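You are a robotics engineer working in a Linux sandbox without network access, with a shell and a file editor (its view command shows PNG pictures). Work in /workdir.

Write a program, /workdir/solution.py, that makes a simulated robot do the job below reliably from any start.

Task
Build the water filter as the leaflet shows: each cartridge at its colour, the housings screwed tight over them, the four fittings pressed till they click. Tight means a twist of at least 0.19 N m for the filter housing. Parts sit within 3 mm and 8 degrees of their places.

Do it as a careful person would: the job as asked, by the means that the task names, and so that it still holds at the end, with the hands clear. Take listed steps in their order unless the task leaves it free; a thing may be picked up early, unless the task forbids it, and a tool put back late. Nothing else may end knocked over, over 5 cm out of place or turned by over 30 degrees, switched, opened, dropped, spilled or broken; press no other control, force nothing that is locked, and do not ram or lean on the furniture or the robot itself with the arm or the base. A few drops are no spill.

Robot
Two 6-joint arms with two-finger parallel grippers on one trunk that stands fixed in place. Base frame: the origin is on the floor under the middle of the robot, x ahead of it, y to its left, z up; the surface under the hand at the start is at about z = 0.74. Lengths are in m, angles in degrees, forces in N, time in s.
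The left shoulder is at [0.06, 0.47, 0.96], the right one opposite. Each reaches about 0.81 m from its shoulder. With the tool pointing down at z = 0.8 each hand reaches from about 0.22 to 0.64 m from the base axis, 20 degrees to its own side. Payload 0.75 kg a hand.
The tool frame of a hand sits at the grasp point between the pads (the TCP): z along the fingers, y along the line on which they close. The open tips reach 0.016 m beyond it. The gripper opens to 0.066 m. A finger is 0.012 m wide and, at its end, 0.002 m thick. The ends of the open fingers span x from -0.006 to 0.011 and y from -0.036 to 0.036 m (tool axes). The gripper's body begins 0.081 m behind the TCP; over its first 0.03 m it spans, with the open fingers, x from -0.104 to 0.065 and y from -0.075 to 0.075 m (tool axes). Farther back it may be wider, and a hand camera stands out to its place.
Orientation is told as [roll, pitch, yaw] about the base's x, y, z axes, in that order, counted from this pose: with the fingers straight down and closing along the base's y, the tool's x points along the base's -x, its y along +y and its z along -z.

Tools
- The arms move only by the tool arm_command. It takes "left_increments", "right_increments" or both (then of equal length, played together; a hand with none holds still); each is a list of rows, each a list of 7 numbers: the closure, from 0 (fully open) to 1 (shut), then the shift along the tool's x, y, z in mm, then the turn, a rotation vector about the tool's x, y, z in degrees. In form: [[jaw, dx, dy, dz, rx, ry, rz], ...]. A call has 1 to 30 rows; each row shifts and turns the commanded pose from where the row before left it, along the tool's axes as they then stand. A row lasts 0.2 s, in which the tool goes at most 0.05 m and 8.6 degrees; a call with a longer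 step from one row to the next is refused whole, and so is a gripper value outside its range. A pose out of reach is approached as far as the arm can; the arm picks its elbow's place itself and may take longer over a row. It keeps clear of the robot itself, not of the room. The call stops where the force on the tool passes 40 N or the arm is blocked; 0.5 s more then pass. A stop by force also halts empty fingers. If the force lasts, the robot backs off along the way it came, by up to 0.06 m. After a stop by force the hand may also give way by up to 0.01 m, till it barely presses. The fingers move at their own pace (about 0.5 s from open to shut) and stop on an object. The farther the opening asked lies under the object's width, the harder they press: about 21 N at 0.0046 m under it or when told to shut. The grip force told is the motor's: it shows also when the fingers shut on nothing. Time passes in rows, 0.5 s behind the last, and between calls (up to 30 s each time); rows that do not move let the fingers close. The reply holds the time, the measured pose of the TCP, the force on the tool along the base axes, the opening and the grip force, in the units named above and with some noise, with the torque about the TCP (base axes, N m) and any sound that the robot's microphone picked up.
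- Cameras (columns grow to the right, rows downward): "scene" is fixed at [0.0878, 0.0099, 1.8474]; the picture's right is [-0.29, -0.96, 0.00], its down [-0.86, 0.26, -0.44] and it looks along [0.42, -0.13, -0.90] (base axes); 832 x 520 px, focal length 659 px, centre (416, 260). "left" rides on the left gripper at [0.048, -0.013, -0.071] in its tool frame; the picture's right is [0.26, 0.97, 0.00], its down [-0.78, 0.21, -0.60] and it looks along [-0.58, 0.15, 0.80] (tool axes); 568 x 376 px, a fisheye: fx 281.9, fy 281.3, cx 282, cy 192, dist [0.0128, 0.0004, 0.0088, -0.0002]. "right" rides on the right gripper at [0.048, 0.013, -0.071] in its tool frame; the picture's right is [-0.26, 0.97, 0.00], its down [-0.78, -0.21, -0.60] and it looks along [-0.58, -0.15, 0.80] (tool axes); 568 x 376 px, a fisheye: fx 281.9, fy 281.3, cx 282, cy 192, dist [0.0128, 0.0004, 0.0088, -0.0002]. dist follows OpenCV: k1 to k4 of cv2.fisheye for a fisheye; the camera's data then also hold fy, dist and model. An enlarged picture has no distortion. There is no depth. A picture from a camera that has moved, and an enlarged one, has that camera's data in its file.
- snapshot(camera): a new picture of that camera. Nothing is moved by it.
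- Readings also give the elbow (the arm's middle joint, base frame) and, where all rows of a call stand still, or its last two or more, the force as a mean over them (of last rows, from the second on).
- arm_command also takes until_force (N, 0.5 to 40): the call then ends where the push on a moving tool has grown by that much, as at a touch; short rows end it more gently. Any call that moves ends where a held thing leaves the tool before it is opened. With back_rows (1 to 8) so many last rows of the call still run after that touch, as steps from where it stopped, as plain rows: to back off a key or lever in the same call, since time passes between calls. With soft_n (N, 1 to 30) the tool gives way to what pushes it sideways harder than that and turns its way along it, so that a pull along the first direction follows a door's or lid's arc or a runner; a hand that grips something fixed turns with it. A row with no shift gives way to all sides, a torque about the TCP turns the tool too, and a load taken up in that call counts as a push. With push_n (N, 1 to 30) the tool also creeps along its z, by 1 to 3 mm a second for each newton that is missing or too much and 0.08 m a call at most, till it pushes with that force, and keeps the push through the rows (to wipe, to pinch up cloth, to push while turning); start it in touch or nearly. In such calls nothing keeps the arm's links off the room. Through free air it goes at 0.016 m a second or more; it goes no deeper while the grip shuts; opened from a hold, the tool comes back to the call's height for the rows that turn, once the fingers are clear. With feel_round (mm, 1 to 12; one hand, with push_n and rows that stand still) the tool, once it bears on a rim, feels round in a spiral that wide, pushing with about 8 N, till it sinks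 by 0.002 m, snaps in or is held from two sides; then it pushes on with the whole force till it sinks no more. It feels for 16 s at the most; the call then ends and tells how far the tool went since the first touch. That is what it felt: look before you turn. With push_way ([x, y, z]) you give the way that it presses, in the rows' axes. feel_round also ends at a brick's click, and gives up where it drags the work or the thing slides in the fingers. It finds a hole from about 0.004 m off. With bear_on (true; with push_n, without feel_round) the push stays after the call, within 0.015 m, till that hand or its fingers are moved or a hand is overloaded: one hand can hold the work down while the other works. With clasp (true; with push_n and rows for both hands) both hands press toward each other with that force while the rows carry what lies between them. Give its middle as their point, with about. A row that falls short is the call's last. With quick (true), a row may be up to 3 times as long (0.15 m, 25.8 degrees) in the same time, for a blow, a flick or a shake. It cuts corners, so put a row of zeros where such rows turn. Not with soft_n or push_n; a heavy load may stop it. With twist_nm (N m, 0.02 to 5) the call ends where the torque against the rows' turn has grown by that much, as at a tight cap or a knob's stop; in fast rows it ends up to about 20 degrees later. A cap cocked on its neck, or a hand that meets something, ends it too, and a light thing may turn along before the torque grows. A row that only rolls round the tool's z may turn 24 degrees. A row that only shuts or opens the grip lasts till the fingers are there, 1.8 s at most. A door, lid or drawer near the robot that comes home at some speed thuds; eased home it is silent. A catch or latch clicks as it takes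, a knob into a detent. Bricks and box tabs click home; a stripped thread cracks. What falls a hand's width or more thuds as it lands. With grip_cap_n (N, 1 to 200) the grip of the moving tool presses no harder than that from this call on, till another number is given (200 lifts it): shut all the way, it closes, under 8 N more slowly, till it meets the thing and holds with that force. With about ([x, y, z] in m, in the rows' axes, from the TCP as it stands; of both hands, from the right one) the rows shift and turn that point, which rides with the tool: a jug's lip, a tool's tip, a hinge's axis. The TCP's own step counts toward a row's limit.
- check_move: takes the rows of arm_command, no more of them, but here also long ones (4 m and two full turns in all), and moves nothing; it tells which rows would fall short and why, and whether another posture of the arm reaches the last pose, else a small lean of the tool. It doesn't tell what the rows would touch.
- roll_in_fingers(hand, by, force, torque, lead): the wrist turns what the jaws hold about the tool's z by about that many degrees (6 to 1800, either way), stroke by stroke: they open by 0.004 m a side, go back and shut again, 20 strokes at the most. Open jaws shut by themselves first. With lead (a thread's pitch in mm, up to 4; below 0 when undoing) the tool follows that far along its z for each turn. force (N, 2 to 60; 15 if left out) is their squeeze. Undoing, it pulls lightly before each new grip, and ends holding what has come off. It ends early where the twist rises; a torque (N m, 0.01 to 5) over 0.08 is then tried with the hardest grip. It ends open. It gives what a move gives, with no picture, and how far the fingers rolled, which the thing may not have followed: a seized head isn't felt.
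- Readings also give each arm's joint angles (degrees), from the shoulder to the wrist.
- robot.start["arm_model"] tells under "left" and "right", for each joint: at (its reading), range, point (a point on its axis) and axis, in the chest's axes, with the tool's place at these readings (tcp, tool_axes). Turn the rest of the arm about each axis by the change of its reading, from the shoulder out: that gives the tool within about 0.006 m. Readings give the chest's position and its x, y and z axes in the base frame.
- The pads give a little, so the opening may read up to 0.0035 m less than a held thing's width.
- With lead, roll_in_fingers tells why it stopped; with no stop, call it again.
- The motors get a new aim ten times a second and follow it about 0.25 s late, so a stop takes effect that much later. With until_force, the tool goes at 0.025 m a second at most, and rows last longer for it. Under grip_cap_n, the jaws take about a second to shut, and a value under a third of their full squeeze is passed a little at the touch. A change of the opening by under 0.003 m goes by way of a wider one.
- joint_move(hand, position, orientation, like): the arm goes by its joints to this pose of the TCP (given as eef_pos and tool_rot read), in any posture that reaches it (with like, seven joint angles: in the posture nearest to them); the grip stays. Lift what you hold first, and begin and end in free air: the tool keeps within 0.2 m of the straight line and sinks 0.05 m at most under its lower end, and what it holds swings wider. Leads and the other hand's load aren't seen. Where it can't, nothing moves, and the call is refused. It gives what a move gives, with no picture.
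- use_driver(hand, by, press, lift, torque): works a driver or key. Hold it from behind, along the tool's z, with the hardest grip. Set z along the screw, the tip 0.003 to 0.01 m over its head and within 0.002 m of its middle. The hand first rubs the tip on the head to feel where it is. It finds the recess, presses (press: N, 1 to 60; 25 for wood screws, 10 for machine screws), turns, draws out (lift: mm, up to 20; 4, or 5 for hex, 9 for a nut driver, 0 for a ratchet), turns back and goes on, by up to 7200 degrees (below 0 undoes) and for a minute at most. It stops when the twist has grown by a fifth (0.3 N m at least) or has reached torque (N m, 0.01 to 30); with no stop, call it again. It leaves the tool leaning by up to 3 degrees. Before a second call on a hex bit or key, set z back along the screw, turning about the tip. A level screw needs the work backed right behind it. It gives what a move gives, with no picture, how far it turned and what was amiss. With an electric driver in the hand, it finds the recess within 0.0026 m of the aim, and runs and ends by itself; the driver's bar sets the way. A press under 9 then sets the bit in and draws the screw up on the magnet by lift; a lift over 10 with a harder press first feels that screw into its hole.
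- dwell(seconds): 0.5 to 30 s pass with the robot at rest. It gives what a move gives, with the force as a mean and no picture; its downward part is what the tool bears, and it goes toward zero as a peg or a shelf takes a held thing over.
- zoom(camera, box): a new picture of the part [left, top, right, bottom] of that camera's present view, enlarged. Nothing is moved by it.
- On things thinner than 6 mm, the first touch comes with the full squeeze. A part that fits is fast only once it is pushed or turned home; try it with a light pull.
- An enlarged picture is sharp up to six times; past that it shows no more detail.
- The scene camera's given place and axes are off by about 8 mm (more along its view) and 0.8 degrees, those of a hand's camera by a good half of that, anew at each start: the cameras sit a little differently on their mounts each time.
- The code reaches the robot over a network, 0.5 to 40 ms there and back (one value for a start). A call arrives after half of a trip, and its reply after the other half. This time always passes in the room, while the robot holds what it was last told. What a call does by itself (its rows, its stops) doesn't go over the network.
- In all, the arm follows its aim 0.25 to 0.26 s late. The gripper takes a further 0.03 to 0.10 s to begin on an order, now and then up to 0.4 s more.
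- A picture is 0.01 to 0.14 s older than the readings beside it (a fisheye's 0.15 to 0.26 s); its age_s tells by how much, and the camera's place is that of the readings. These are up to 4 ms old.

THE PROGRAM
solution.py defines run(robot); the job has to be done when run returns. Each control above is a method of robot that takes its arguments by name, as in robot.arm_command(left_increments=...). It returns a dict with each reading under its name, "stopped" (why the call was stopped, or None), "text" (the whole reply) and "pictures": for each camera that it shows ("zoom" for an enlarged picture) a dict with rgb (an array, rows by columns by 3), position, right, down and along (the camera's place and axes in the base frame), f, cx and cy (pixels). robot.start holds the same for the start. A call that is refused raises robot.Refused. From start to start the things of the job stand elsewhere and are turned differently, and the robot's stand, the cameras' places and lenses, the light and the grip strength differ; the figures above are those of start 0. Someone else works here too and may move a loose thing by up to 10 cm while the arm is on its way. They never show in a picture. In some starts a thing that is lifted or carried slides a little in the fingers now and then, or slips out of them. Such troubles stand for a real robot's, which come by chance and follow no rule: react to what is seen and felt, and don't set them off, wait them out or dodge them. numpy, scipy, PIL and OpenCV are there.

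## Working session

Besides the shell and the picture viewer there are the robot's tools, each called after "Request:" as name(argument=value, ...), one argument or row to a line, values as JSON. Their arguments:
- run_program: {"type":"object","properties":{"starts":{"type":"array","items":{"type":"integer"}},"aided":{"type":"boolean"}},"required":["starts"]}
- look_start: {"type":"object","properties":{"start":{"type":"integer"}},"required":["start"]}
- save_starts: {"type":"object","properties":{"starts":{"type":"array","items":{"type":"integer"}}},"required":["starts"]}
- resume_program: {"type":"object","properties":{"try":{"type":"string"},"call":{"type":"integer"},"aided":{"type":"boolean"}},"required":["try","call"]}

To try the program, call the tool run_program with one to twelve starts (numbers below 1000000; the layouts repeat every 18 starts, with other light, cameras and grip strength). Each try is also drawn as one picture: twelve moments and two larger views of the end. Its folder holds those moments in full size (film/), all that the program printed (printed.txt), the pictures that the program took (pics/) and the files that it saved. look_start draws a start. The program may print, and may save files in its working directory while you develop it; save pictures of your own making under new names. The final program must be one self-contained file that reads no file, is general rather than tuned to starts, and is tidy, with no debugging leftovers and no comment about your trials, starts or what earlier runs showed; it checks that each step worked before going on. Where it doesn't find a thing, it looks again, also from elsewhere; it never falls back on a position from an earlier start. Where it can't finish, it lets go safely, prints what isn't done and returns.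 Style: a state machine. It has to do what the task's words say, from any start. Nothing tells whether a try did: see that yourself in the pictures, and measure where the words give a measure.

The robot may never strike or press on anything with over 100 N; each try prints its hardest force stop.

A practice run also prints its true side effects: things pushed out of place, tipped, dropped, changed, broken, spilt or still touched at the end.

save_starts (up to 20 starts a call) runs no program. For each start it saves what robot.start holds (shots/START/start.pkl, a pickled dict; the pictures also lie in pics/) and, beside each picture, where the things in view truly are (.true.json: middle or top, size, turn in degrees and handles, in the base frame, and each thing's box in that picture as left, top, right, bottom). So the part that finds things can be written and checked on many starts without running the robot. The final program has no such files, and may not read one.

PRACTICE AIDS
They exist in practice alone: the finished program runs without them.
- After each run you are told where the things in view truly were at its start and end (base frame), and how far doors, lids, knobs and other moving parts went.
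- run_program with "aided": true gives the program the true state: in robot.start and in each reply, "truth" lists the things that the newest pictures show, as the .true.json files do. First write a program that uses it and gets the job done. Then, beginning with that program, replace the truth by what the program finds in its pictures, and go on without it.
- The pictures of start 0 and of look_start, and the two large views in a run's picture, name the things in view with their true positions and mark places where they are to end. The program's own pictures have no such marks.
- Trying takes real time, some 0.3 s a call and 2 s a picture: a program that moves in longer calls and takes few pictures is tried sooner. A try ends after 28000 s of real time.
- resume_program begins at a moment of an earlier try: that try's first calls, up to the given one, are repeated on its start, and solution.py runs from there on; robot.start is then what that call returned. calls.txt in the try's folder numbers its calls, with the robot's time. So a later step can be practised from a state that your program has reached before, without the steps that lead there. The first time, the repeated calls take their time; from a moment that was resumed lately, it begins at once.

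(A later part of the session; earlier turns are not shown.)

View /workdir/pics/m0.png

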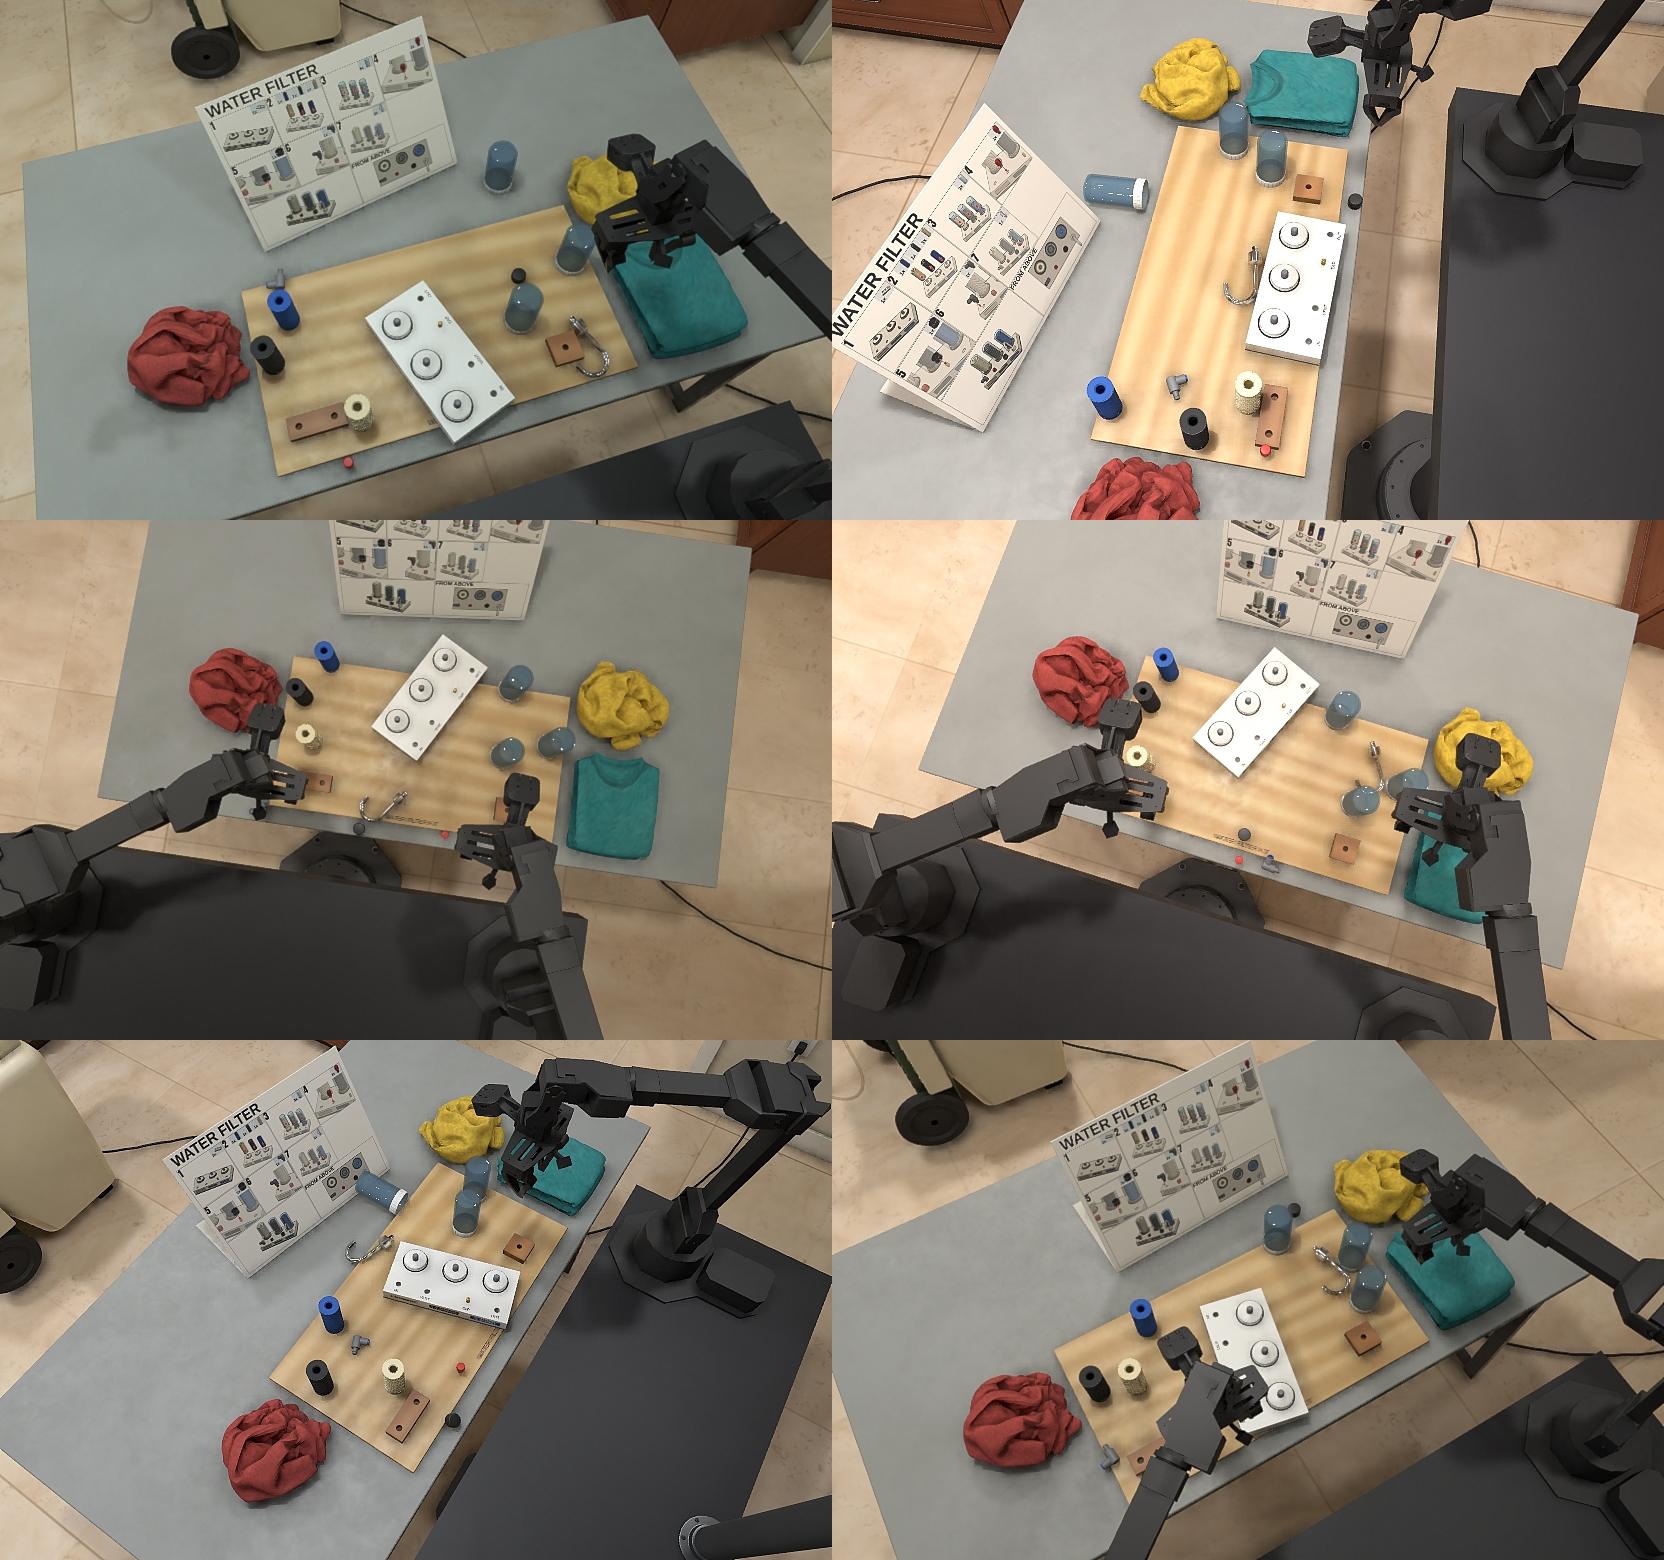

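View /workdir/pics/m1.png

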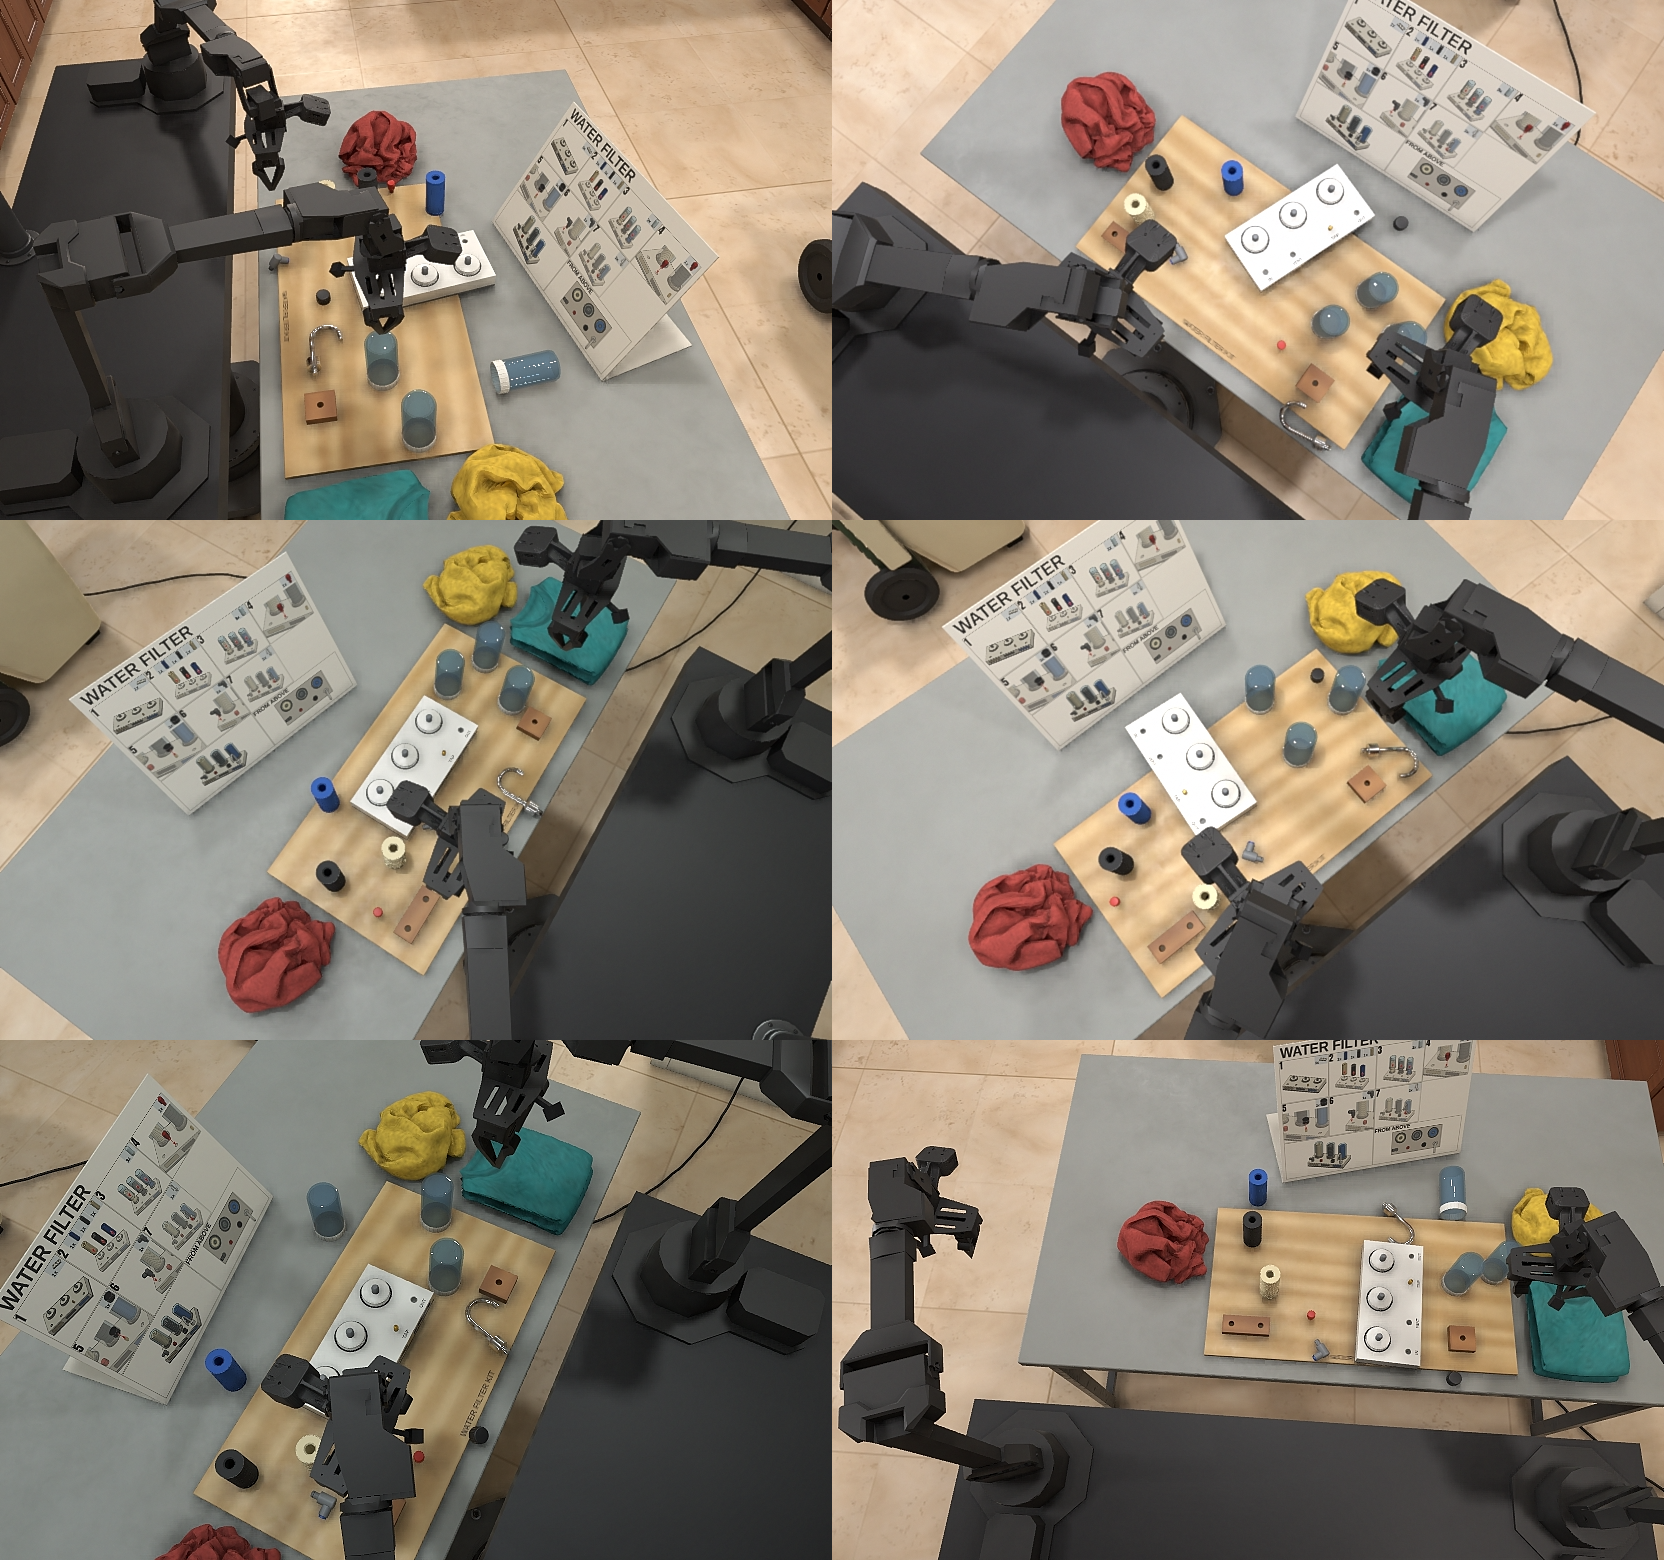

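View /workdir/pics/m2.png

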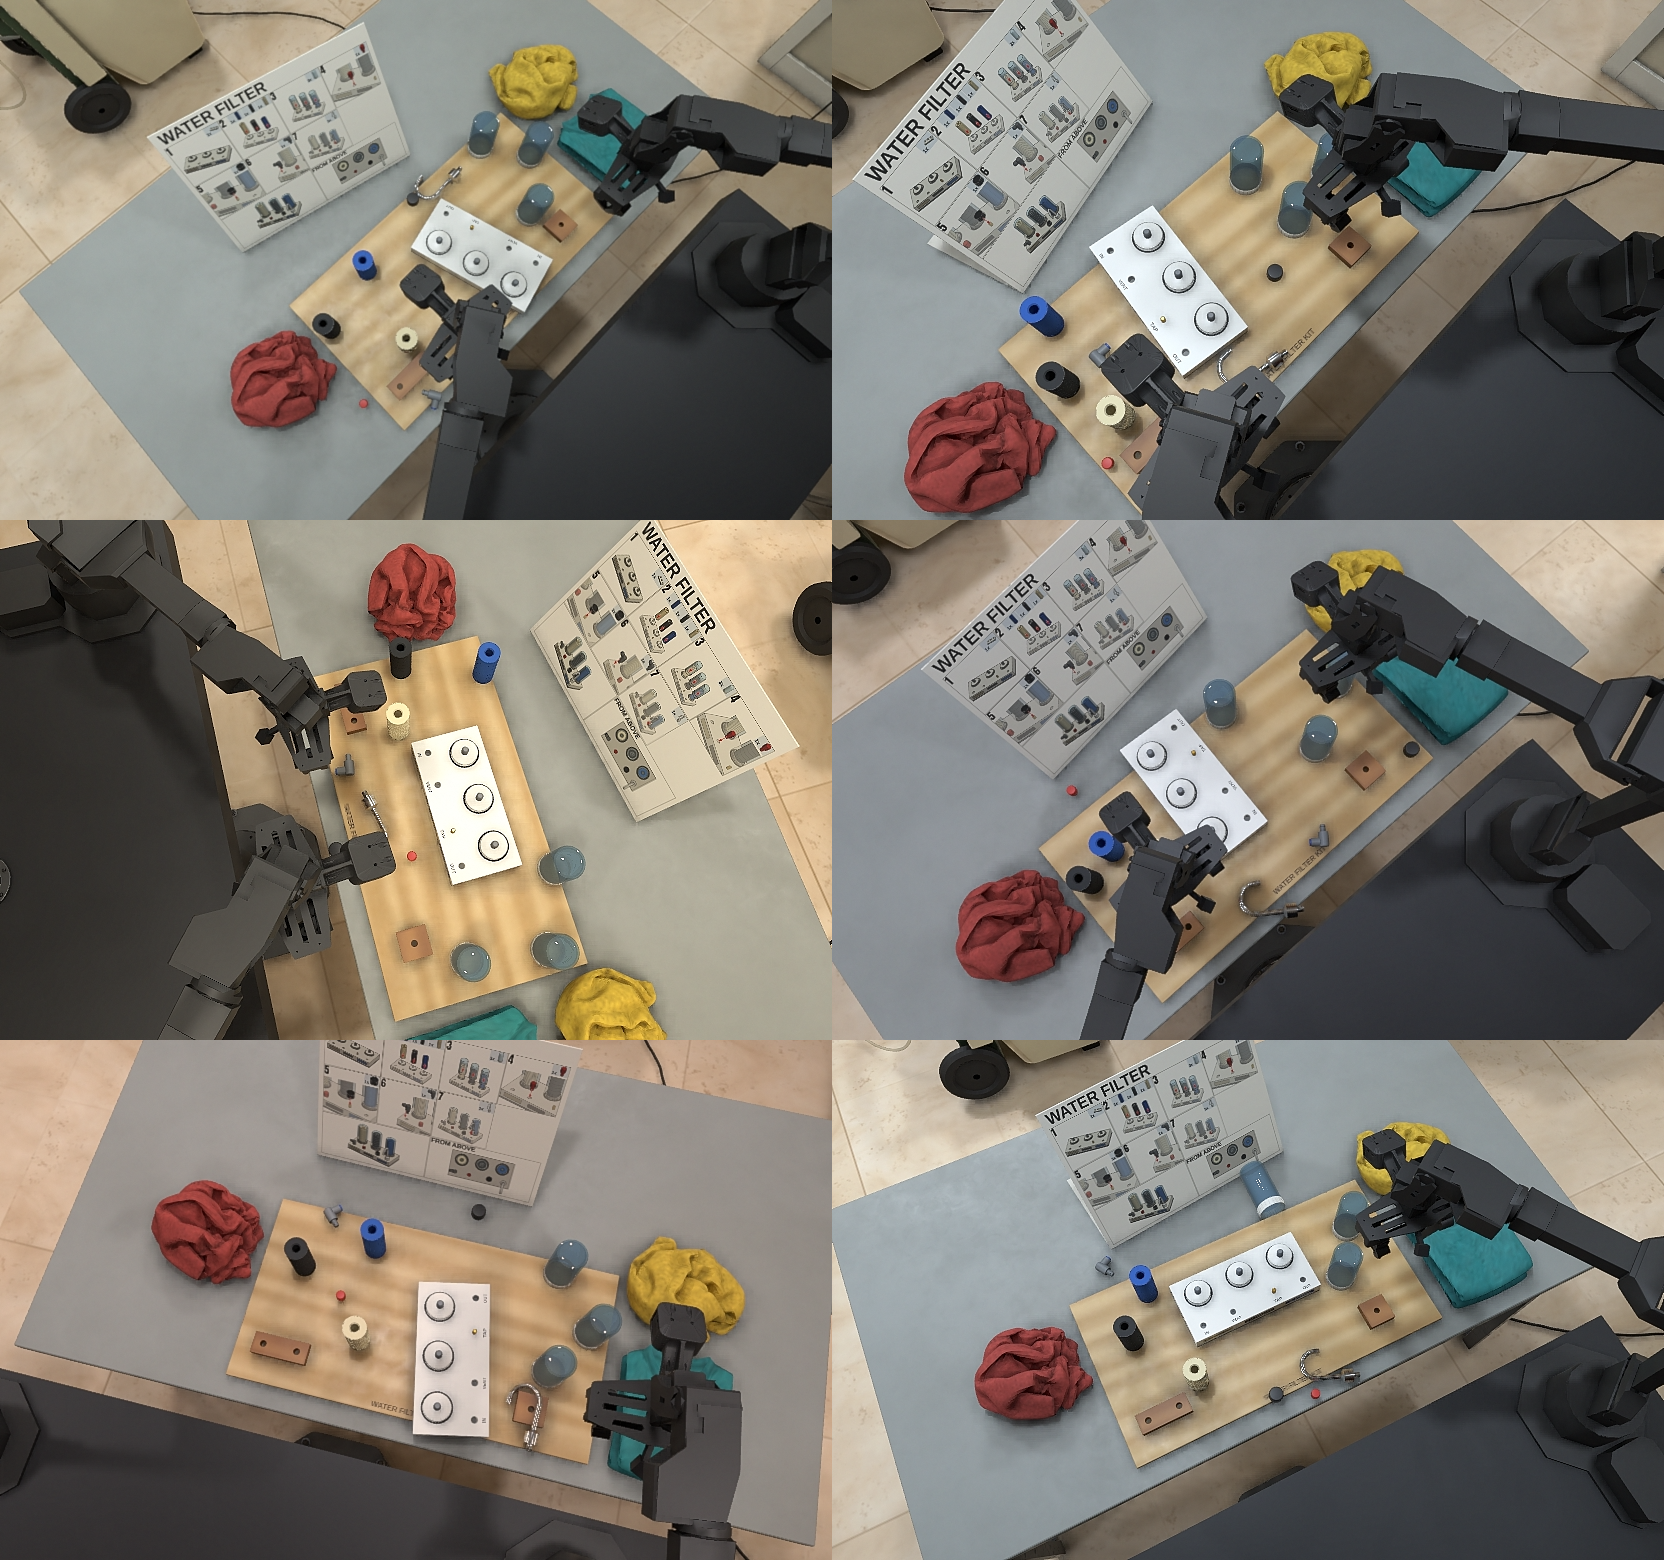

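```bash
cd /workdir; python3 - <<'E'
import json,pickle
from collections import defaultdict
D=defaultdict(list)
for s in range(18):
    seen={}
    for c in ['scene','left','right']:
        d=json.load(open(f'/workdir/shots/{s}/pics/000_{c}.true.json'))
        for t in d['things']:
            if 'size' in t and any(w in t['name'] for w in ['filter','cartridge','stopper','knob','elbow','spout']):
                seen[(t['name'],tuple(t['centre']))]=t
    for (n,c),t in seen.items():
        D[n].append(f"{s}:({c[0]:.2f},{c[1]:.2f},{c[2]:.3f}|{t['yaw']:.0f},{t['tilt']})")
for n,v in D.items(): print(n,len(v),' '.join(v))
for s in range(18):
    st=pickle.load(open(f'shots/{s}/start.pkl','rb'))
    print(s,st['left_eef_pos'],st['right_eef_pos'],st['chest position'],st['pictures']['scene']['position'],st['pictures']['scene']['f'],st['pictures']['left']['f'])
E
```

```text
filter base 18 0:(0.42,-0.11,0.778|19,0) 1:(0.42,-0.17,0.778|-93,0) 2:(0.59,-0.22,0.777|-29,1) 3:(0.59,-0.02,0.777|-24,1) 4:(0.40,-0.22,0.778|-164,0) 5:(0.49,-0.07,0.778|169,0) 6:(0.54,-0.12,0.777|-171,1) 7:(0.59,-0.08,0.777|-20,1) 8:(0.53,-0.12,0.778|-90,0) 9:(0.59,-0.09,0.776|176,1) 10:(0.47,-0.17,0.778|-90,0) 11:(0.44,-0.18,0.778|-3,0) 12:(0.45,-0.15,0.778|15,0) 13:(0.53,-0.06,0.778|173,0) 14:(0.57,-0.07,0.778|-90,0) 15:(0.49,-0.12,0.777|-2,1) 16:(0.38,-0.23,0.778|12,0) 17:(0.53,-0.07,0.778|-90,0)
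sediment cartridge 18 0:(0.36,0.04,0.795|-155,0) 1:(0.47,0.05,0.795|127,0) 2:(0.47,0.02,0.795|73,0) 3:(0.42,0.17,0.795|-77,0) 4:(0.38,0.03,0.795|39,0) 5:(0.56,0.14,0.795|21,0) 6:(0.37,0.07,0.795|-21,0) 7:(0.44,0.17,0.795|-161,0) 8:(0.46,0.05,0.795|-144,0) 9:(0.38,0.03,0.795|-51,0) 10:(0.45,0.02,0.795|92,0) 11:(0.46,0.07,0.795|104,0) 12:(0.43,0.08,0.795|95,0) 13:(0.43,0.13,0.795|-105,0) 14:(0.50,0.10,0.795|-20,0) 15:(0.43,-0.00,0.795|-112,0) 16:(0.37,-0.06,0.795|-23,0) 17:(0.40,0.09,0.795|170,0)
carbon cartridge 18 0:(0.50,0.17,0.795|13,0) 1:(0.54,0.12,0.795|166,0) 2:(0.56,0.06,0.795|145,0) 3:(0.55,0.20,0.795|-70,0) 4:(0.50,0.10,0.795|-102,0) 5:(0.58,0.20,0.795|-90,0) 6:(0.46,0.09,0.795|51,0) 7:(0.52,0.19,0.795|-136,0) 8:(0.53,0.14,0.795|33,0) 9:(0.52,0.12,0.795|-174,0) 10:(0.54,0.09,0.795|-58,0) 11:(0.58,0.12,0.795|23,0) 12:(0.55,0.17,0.795|-33,0) 13:(0.53,0.15,0.795|-90,0) 14:(0.54,0.22,0.795|118,0) 15:(0.48,0.12,0.795|98,0) 16:(0.48,0.07,0.795|-165,0) 17:(0.53,0.16,0.795|-101,0)
fine cartridge 18 0:(0.57,0.12,0.795|22,0) 1:(0.68,0.09,0.795|148,0) 2:(0.64,0.01,0.795|-66,0) 3:(0.63,0.18,0.795|-81,0) 4:(0.56,-0.01,0.795|-7,0) 5:(0.65,0.07,0.795|13,0) 6:(0.59,0.06,0.795|-146,0) 7:(0.59,0.07,0.795|105,0) 8:(0.63,0.03,0.795|170,0) 9:(0.58,0.04,0.795|-179,0) 10:(0.65,-0.03,0.786|11,0) 11:(0.68,0.11,0.786|-96,0) 12:(0.59,0.03,0.795|141,0) 13:(0.62,0.11,0.795|-21,0) 14:(0.69,0.17,0.795|-144,0) 15:(0.50,0.05,0.795|-34,0) 16:(0.55,-0.05,0.795|-45,0) 17:(0.60,0.10,0.795|-85,0)
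filter housing 54 0:(0.45,-0.27,0.804|97,0) 0:(0.53,-0.40,0.804|-90,0) 0:(0.74,-0.33,0.795|111,0) 1:(0.50,-0.40,0.804|-31,0) 1:(0.58,-0.45,0.804|-90,0) 1:(0.78,-0.30,0.767|-87,90) 2:(0.49,-0.40,0.804|-155,0) 2:(0.53,-0.50,0.804|-90,0) 2:(0.65,-0.40,0.804|-37,0) 3:(0.47,-0.27,0.804|-90,0) 3:(0.53,-0.35,0.804|-90,0) 3:(0.64,-0.19,0.804|-116,0) 4:(0.45,-0.36,0.804|-48,0) 4:(0.48,-0.45,0.804|-90,0) 4:(0.65,-0.33,0.774|-86,83) 5:(0.49,-0.32,0.804|114,0) 5:(0.58,-0.35,0.804|-90,0) 5:(0.69,-0.24,0.804|-165,0) 6:(0.44,-0.33,0.804|138,0) 6:(0.48,-0.45,0.804|-90,0) 6:(0.68,-0.37,0.768|-85,90) 7:(0.48,-0.23,0.804|3,0) 7:(0.53,-0.35,0.804|-90,0) 7:(0.57,-0.27,0.804|96,0) 8:(0.44,-0.34,0.804|165,0) 8:(0.53,-0.40,0.804|-90,0) 8:(0.56,-0.30,0.804|110,0) 9:(0.49,-0.26,0.804|-42,0) 9:(0.52,-0.40,0.804|-90,0) 9:(0.62,-0.27,0.804|122,0) 10:(0.41,-0.34,0.804|1,0) 10:(0.48,-0.45,0.804|-90,0) 10:(0.65,-0.35,0.795|-4,0) 11:(0.50,-0.32,0.804|106,0) 11:(0.53,-0.40,0.804|-90,0) 11:(0.71,-0.32,0.767|-91,90) 12:(0.44,-0.30,0.804|-123,0) 12:(0.53,-0.40,0.804|-90,0) 12:(0.62,-0.34,0.804|148,0) 13:(0.47,-0.29,0.804|100,0) 13:(0.49,-0.40,0.804|20,0) 13:(0.59,-0.29,0.804|65,0) 14:(0.50,-0.33,0.804|-112,0) 14:(0.64,-0.35,0.804|-69,0) 14:(0.69,-0.22,0.804|87,0) 15:(0.41,-0.34,0.804|-58,0) 15:(0.48,-0.45,0.804|-89,0) 15:(0.57,-0.25,0.804|33,0) 16:(0.40,-0.39,0.804|-54,0) 16:(0.48,-0.45,0.804|-90,0) 16:(0.58,-0.38,0.804|-32,0) 17:(0.47,-0.25,0.804|-120,0) 17:(0.56,-0.31,0.804|-109,0) 17:(0.71,-0.20,0.767|-92,90)
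vent stopper 18 0:(0.30,0.08,0.754|-150,0) 1:(0.43,0.12,0.763|48,0) 2:(0.30,-0.30,0.754|-177,0) 3:(0.29,-0.07,0.754|-67,0) 4:(0.29,-0.07,0.763|81,0) 5:(0.36,0.09,0.763|-45,0) 6:(0.51,0.13,0.763|45,0) 7:(0.39,-0.18,0.763|-88,0) 8:(0.43,0.15,0.763|129,0) 9:(0.47,0.17,0.763|111,0) 10:(0.32,-0.05,0.763|176,0) 11:(0.40,-0.02,0.763|3,0) 12:(0.40,0.22,0.754|50,0) 13:(0.40,0.18,0.763|121,0) 14:(0.46,-0.13,0.763|17,0) 15:(0.63,0.04,0.754|-106,0) 16:(0.44,-0.01,0.763|-135,0) 17:(0.29,-0.10,0.754|154,0)
tap knob 18 0:(0.53,-0.30,0.758|-172,0) 1:(0.34,-0.37,0.749|53,0) 2:(0.29,-0.11,0.749|-80,0) 3:(0.34,-0.07,0.758|-157,0) 4:(0.25,0.03,0.754|-151,26) 5:(0.74,-0.31,0.749|-15,0) 6:(0.34,-0.14,0.758|-2,0) 7:(0.72,-0.24,0.749|-101,0) 8:(0.32,-0.08,0.758|-76,0) 9:(0.58,-0.39,0.758|36,0) 10:(0.25,-0.12,0.754|-17,28) 11:(0.29,-0.31,0.749|107,0) 12:(0.64,-0.14,0.758|88,0) 13:(0.43,-0.20,0.758|-158,0) 14:(0.34,-0.09,0.749|-95,0) 15:(0.30,-0.47,0.758|-108,0) 16:(0.66,-0.21,0.749|-26,0) 17:(0.32,-0.03,0.758|58,0)
inlet elbow 18 0:(0.65,0.13,0.757|-102,90) 1:(0.58,0.04,0.757|29,90) 2:(0.30,0.12,0.748|-101,90) 3:(0.30,-0.14,0.753|173,90) 4:(0.48,-0.00,0.757|25,90) 5:(0.46,0.24,0.757|-82,90) 6:(0.26,-0.04,0.754|-169,32) 7:(0.42,0.08,0.757|-26,90) 8:(0.43,-0.03,0.757|-44,90) 9:(0.39,-0.08,0.757|124,90) 10:(0.42,0.07,0.757|-88,90) 11:(0.33,-0.03,0.757|-55,90) 12:(0.32,0.12,0.756|-60,90) 13:(0.52,0.09,0.757|91,90) 14:(0.39,0.06,0.757|-9,90) 15:(0.29,-0.23,0.757|-126,90) 16:(0.59,0.04,0.757|134,90) 17:(0.69,0.15,0.748|122,90)
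spout 18 0:(0.36,-0.36,0.759|12,96) 1:(0.51,-0.17,0.759|-90,96) 2:(0.35,-0.15,0.759|-48,96) 3:(0.55,-0.28,0.759|21,96) 4:(0.61,-0.21,0.754|-169,97) 5:(0.58,-0.29,0.759|7,96) 6:(0.34,-0.26,0.759|-100,96) 7:(0.31,-0.31,0.756|-11,98) 8:(0.33,-0.19,0.753|-13,90) 9:(0.37,-0.39,0.759|44,96) 10:(0.31,-0.30,0.759|150,96) 11:(0.63,-0.19,0.753|-145,90) 12:(0.63,-0.21,0.759|-97,96) 13:(0.36,-0.07,0.759|-111,96) 14:(0.40,-0.06,0.759|91,96) 15:(0.26,-0.10,0.753|53,89) 16:(0.31,-0.36,0.763|94,88) 17:(0.32,-0.14,0.753|62,89)
water filter parts board 17 0:(0.48,-0.12,0.752|-90,0) 1:(0.53,-0.17,0.752|-90,0) 2:(0.48,-0.22,0.752|-90,0) 3:(0.48,-0.07,0.752|-90,0) 4:(0.43,-0.17,0.752|-90,0) 5:(0.53,-0.07,0.752|-90,0) 6:(0.43,-0.17,0.752|-90,0) 7:(0.48,-0.07,0.752|-90,0) 8:(0.48,-0.12,0.752|-90,0) 9:(0.47,-0.12,0.752|-90,0) 10:(0.43,-0.17,0.752|-90,0) 11:(0.48,-0.12,0.752|-90,0) 12:(0.48,-0.12,0.752|-90,0) 13:(0.48,-0.12,0.752|-90,0) 14:(0.53,-0.07,0.752|-90,0) 15:(0.42,-0.17,0.752|-89,0) 17:(0.48,-0.07,0.752|-90,0)
0 [0.3958, 0.6046, 0.9644] [0.3951, -0.3698, 1.0544] [-0.0001, -0.0, 0.96] [0.0878 0.0099 1.8474] 658.6 281.9
1 [0.4005, 0.5916, 0.9642] [0.3381, -0.3508, 1.0438] [0.0, -0.0, 0.96] [0.4095 0.3859 1.8602] 714.3 281.9
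2 [0.3529, 0.0279, 0.9734] [0.304, -0.3615, 1.0025] [-0.0001, 0.0001, 0.9602] [ 0.3458 -0.2193  1.8086] 481.1 281.9
3 [0.3368, 0.1112, 1.0405] [0.4292, -0.3262, 1.0444] [0.0002, -0.0, 0.96] [ 0.3232 -0.0818  1.7828] 495.9 281.9
4 [0.3948, 0.6054, 0.9606] [0.3224, -0.305, 1.0824] [-0.0001, 0.0002, 0.9601] [0.1465 0.3084 1.869 ] 605.3 281.9
5 [0.3467, 0.0722, 1.0251] [0.4332, -0.3791, 1.0098] [-0.0002, 0.0001, 0.96] [0.1021 0.1619 2.0234] 714.3 281.9
6 [0.2892, -0.0136, 0.9725] [0.4374, -0.3708, 1.0014] [0.0001, 0.0, 0.9601] [ 0.395  -0.9845  1.8179] 714.3 281.9
7 [0.289, 0.0213, 1.0366] [0.4431, -0.3388, 1.019] [-0.0002, -0.0001, 0.96] [ 0.3442 -0.151   1.7687] 531.9 281.9
8 [0.3524, 0.0343, 0.9727] [0.3827, -0.3362, 1.0676] [-0.0001, 0.0, 0.9601] [0.3261 0.204  1.7815] 565.8 281.9
9 [0.2903, -0.0101, 1.0412] [0.3998, -0.3449, 1.0561] [-0.0001, -0.0, 0.96] [0.2877 0.0066 1.7496] 542.1 281.9
10 [0.354, -0.0036, 0.9716] [0.3683, -0.3971, 1.0939] [0.0001, 0.0, 0.9602] [0.2347 0.124  1.7344] 632.2 281.9
11 [0.3968, 0.6065, 1.0245] [0.3675, -0.3488, 1.0496] [-0.0, 0.0001, 0.9601] [0.0214 0.0769 1.8885] 584.8 281.9
12 [0.3531, 0.0272, 0.9731] [0.3418, -0.3102, 1.0257] [-0.0001, 0.0001, 0.9601] [0.3533 0.1131 1.7429] 489.6 281.9
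13 [0.2833, 0.0622, 1.0514] [0.3791, -0.2529, 1.0303] [0.0001, 0.0001, 0.9599] [0.2518 0.0825 1.6779] 588.2 281.9
14 [0.3503, 0.0508, 0.9737] [0.312, -0.1684, 1.0481] [0.0001, 0.0001, 0.9601] [ 0.4205 -0.2451  1.797 ] 585.0 281.9
15 [0.354, -0.0067, 0.9729] [0.4151, -0.3539, 1.0335] [-0.0001, 0.0001, 0.96] [ 0.2422 -0.0346  1.8212] 614.4 281.9
16 [0.4105, 0.5588, 0.9604] [0.2882, -0.4431, 1.0941] [-0.0, 0.0, 0.96] [ 0.1736 -0.2128  1.8371] 632.7 281.9
17 [0.3657, 0.6667, 1.0377] [0.3906, -0.2553, 1.0522] [0.0, 0.0001, 0.9601] [0.1341 0.12   1.8716] 615.5 281.9
```

```bash
cd /workdir; cat > solution.py <<'E'
import numpy as np, pickle, time, os, sys
def run(robot):
    print(os.getcwd(), sys.version, [m for m in dir(robot) if not m.startswith('_')])
    for t in robot.start.get('truth', []): print(t)
    for box in ([190,10,330,150],[320,10,460,150],[210,120,350,260],[330,90,470,230],[355,280,525,450],[540,305,630,385],[240,255,320,385],[280,385,390,480],[490,260,560,345]):
        t=time.time()
        r=robot.zoom(camera='scene',box=box)
        p=r['pictures']['zoom']
        print(time.time()-t, r.get('time_s'), {k:(v if k!='rgb' else v.shape) for k,v in p.items()})
    print(r['text'])
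    print(r.keys())
E
```

```text
(no output)
```

Request:
run_program(
  starts=[0],
  aided=true,
)

```text
start 0: the program ran to its end; ended at 0 s after 9 calls; force stops 0; side effects: none; picture: runs/002_start0/film.png
truly, at the start (base frame, m): filter base middle [0.417, -0.107, 0.778], turned 19.0 degrees; sediment cartridge middle [0.359, 0.043, 0.795], turned -155.0 degrees; carbon cartridge middle [0.497, 0.166, 0.795], turned 13.0 degrees; fine cartridge middle [0.569, 0.124, 0.795], turned 22.0 degrees; filter housing middle [0.45, -0.27, 0.804], turned 97.0 degrees; filter housing middle [0.53, -0.4, 0.804], turned -90.0 degrees; filter housing middle [0.738, -0.334, 0.795], turned 111.0 degrees; vent stopper middle [0.296, 0.081, 0.754], turned -150.0 degrees; tap knob middle [0.528, -0.297, 0.758], turned -172.0 degrees; inlet elbow middle [0.651, 0.129, 0.757], turned -102.0 degrees; spout middle [0.365, -0.357, 0.759], turned 12.0 degrees; folded teal t-shirt middle [0.423, -0.558, 0.771], turned -89.0 degrees; folded teal t-shirt middle [0.416, -0.553, 0.75], turned -91.0 degrees; red long-sleeved top middle [0.55, 0.298, 0.768], its own corners (two of the hem, then the upper outer ends) [[0.563, 0.214, 0.744], [0.519, 0.223, 0.741], [0.477, 0.302, 0.755], [0.548, 0.358, 0.755]], the middle of its top edge [0.469, 0.319, 0.753], 15% lying open; water filter parts board middle [0.48, -0.12, 0.752], turned -90.0 degrees; yellow t-shirt middle [0.643, -0.545, 0.769], its own corners (two of the hem, then the upper outer ends) [[0.692, -0.565, 0.742], [0.626, -0.56, 0.741], [0.558, -0.565, 0.741], [0.709, -0.507, 0.741]], the middle of its top edge [0.589, -0.53, 0.762], 20% lying open
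truly, at the end (base frame, m): filter base middle [0.417, -0.107, 0.778], turned 19.0 degrees; sediment cartridge middle [0.359, 0.043, 0.795], turned -155.0 degrees; carbon cartridge middle [0.497, 0.166, 0.795], turned 13.0 degrees; fine cartridge middle [0.569, 0.124, 0.795], turned 22.0 degrees; filter housing middle [0.45, -0.27, 0.804], turned 97.0 degrees; filter housing middle [0.53, -0.4, 0.804], turned -90.0 degrees; filter housing middle [0.738, -0.334, 0.795], turned 111.0 degrees; vent stopper middle [0.296, 0.081, 0.754], turned -150.0 degrees; tap knob middle [0.528, -0.297, 0.758], turned -172.0 degrees; inlet elbow middle [0.651, 0.129, 0.757], turned -102.0 degrees; spout middle [0.365, -0.357, 0.759], turned 12.0 degrees; folded teal t-shirt middle [0.423, -0.558, 0.771], turned -89.0 degrees; folded teal t-shirt middle [0.416, -0.553, 0.75], turned -91.0 degrees; red long-sleeved top middle [0.55, 0.298, 0.768], its own corners (two of the hem, then the upper outer ends) [[0.563, 0.214, 0.744], [0.519, 0.223, 0.741], [0.477, 0.302, 0.755], [0.548, 0.358, 0.755]], the middle of its top edge [0.469, 0.319, 0.753], 15% lying open; water filter parts board middle [0.48, -0.12, 0.752], turned -90.0 degrees; yellow t-shirt middle [0.643, -0.545, 0.769], its own corners (two of the hem, then the upper outer ends) [[0.692, -0.565, 0.742], [0.626, -0.56, 0.741], [0.558, -0.565, 0.741], [0.709, -0.507, 0.741]], the middle of its top edge [0.589, -0.53, 0.762], 20% lying open
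0.4207, -0.1287, -0.898 ]), 'f': 2446.4, 'cx': 995.4, 'cy': 928.6, 'age_s': 0.023, 'rgb': (520, 832, 3)}
1.0803890228271484 None {'position': array([0.0878, 0.0099, 1.8474]), 'right': array([-0.2924, -0.9563,  0.    ]), 'down': array([-0.8588,  0.2626, -0.44  ]), 'along': array([ 0.4207, -0.1287, -0.898 ]), 'f': 2446.4, 'cx': 512.6, 'cy': 928.6, 'age_s': 0.029, 'rgb': (520, 832, 3)}
0.7215301990509033 None {'position': array([0.0878, 0.0099, 1.8474]), 'right': array([-0.2924, -0.9563,  0.    ]), 'down': array([-0.8588,  0.2626, -0.44  ]), 'along': array([ 0.4207, -0.1287, -0.898 ]), 'f': 2446.4, 'cx': 921.1, 'cy': 520.0, 'age_s': 0.026, 'rgb': (520, 832, 3)}
0.7357819080352783 None {'position': array([0.0878, 0.0099, 1.8474]), 'right': array([-0.2924, -0.9563,  0.    ]), 'down': array([-0.8588,  0.2626, -0.44  ]), 'along': array([ 0.4207, -0.1287, -0.898 ]), 'f': 2446.4, 'cx': 475.4, 'cy': 631.4, 'age_s': 0.032, 'rgb': (520, 832, 3)}
0.8166687488555908 None {'position': array([0.0878, 0.0099, 1.8474]), 'right': array([-0.2924, -0.9563,  0.    ]), 'down': array([-0.8588,  0.2626, -0.44  ]), 'along': array([ 0.4207, -0.1287, -0.898 ]), 'f': 2014.7, 'cx': 342.6, 'cy': -61.2, 'age_s': 0.029, 'rgb': (520, 832, 3)}
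0.831073522567749 None {'position': array([0.0878, 0.0099, 1.8474]), 'right': array([-0.2924, -0.9563,  0.    ]), 'down': array([-0.8588,  0.2626, -0.44  ]), 'along': array([ 0.4207, -0.1287, -0.898 ]), 'f': 4281.2, 'cx': -682.5, 'cy': -292.5, 'age_s': 0.035, 'rgb': (520, 832, 3)}
0.8004820346832275 None {'position': array([0.0878, 0.0099, 1.8474]), 'right': array([-0.2924, -0.9563,  0.    ]), 'down': array([-0.8588,  0.2626, -0.44  ]), 'along': array([ 0.4207, -0.1287, -0.898 ]), 'f': 2634.6, 'cx': 960.0, 'cy': 20.0, 'age_s': 0.042, 'rgb': (520, 832, 3)}
0.7277147769927979 None {'position': array([0.0878, 0.0099, 1.8474]), 'right': array([-0.2924, -0.9563,  0.    ]), 'down': array([-0.8588,  0.2626, -0.44  ]), 'along': array([ 0.4207, -0.1287, -0.898 ]), 'f': 3605.2, 'cx': 859.4, 'cy': -684.2, 'age_s': 0.049, 'rgb': (520, 832, 3)}
0.7421801090240479 None {'position': array([0.0878, 0.0099, 1.8474]), 'right': array([-0.2924, -0.9563,  0.    ]), 'down': array([-0.8588,  0.2626, -0.44  ]), 'along': array([ 0.4207, -0.1287, -0.898 ]), 'f': 4029.3, 'cx': -250.8, 'cy': 0.0, 'age_s': 0.022, 'rgb': (520, 832, 3)}
6.12 times; it has an f, cx and cy of its own
dict_keys(['stopped', 'text', '6.12 times; it has an f, cx and cy of its own', 'truth', 'pictures'])
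```

```bash
cd /workdir; ls -R runs/002_start0 | head -60; head -c 1500 runs/002_start0/printed.txt; cat runs/002_start0/calls.txt; python3 -c "
from PIL import Image
import glob
fs=sorted(glob.glob('runs/002_start0/pics/*zoom*.png'))
print(fs)
W=Image.new('RGB',(832*2,520*2))
for i in range(4): W.paste(Image.open(fs[i]),((i%2)*832,(i//2)*520))
W.save('pics/a.png')
W=Image.new('RGB',(832*2,520*3))
for i in range(5): W.paste(Image.open(fs[4+i]),((i%2)*832,(i//2)*520))
W.save('pics/b.png')
"
```

```text
runs/002_start0:
calls.txt
film
film.png
pics
printed.txt
solution.py

runs/002_start0/film:
00_0s.png
01_0s.png
02_0s.png
03_0s.png
04_0s.png
05_0s.png
06_0s.png
07_0s.png
08_0s.png
09_0s.png
10_0s.png
11_0s.png

runs/002_start0/pics:
000_left.json
000_left.png
000_right.json
000_right.png
000_scene.json
000_scene.png
001_zoom.json
001_zoom.png
002_zoom.json
002_zoom.png
003_zoom.json
003_zoom.png
004_zoom.json
004_zoom.png
005_zoom.json
005_zoom.png
006_zoom.json
006_zoom.png
007_zoom.json
007_zoom.png
008_zoom.json
008_zoom.png
009_zoom.json
009_zoom.png
/workdir/runs/002_start0 3.13.15 (main, Aug  5 2026, 12:25:43) [GCC 15.3.0] ['Refused', 'start']
{'name': 'filter base', 'centre': [0.417, -0.107, 0.778], 'size': [0.26, 0.124, 0.059], 'yaw': 19.0, 'tilt': 0, 'foot_top_z': [0.749, 0.808]}
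{'name': 'sediment cartridge', 'centre': [0.359, 0.043, 0.795], 'size': [0.039, 0.039, 0.092], 'yaw': -155.0, 'tilt': 0, 'foot_top_z': [0.749, 0.841]}
{'name': 'carbon cartridge', 'centre': [0.497, 0.166, 0.795], 'size': [0.039, 0.039, 0.092], 'yaw': 13.0, 'tilt': 0, 'foot_top_z': [0.749, 0.841]}
{'name': 'fine cartridge', 'centre': [0.569, 0.124, 0.795], 'size': [0.039, 0.039, 0.092], 'yaw': 22.0, 'tilt': 0, 'foot_top_z': [0.749, 0.841]}
{'name': 'filter housing', 'centre': [0.45, -0.27, 0.804], 'size': [0.056, 0.056, 0.111], 'yaw': 97.0, 'tilt': 0, 'foot_top_z': [0.749, 0.86]}
{'name': 'filter housing', 'centre': [0.53, -0.4, 0.804], 'size': [0.056, 0.056, 0.111], 'yaw': -90.0, 'tilt': 0, 'foot_top_z': [0.749, 0.86]}
{'name': 'filter housing', 'centre': [0.738, -0.334, 0.795], 'size': [0.056, 0.056, 0.111], 'yaw': 111.0, 'tilt': 0, 'foot_top_z': [0.74, 0.851]}
{'name': 'vent stopper', 'centre': [0.296, 0.081, 0.754], 'size': [0.016, 0.016, 0.029], 'yaw': -150.0, 'tilt': 0, 'foot_top_z': [0.74, 0.769]}
{'name': 'tap knob', 'centre': [0.528, -0.297, 0.758], 'size': [0.026, 0.026, 0.019], 'yaw': -172.0, 'tilt': 0, 'foot_top_z': [0.749, 0.768]}
{'name': 'inlet elbow', 'centre': [0.651, 0.129, 0.757], 'size': [0.034, 0.018, 0.039], 'yaw': -102.1 0.1 s zoom
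2 0.1 s zoom
3 0.1 s zoom
4 0.2 s zoom
5 0.2 s zoom
6 0.2 s zoom
7 0.3 s zoom
8 0.3 s zoom
9 0.4 s zoom
['runs/002_start0/pics/001_zoom.png', 'runs/002_start0/pics/002_zoom.png', 'runs/002_start0/pics/003_zoom.png', 'runs/002_start0/pics/004_zoom.png', 'runs/002_start0/pics/005_zoom.png', 'runs/002_start0/pics/006_zoom.png', 'runs/002_start0/pics/007_zoom.png', 'runs/002_start0/pics/008_zoom.png', 'runs/002_start0/pics/009_zoom.png']
```

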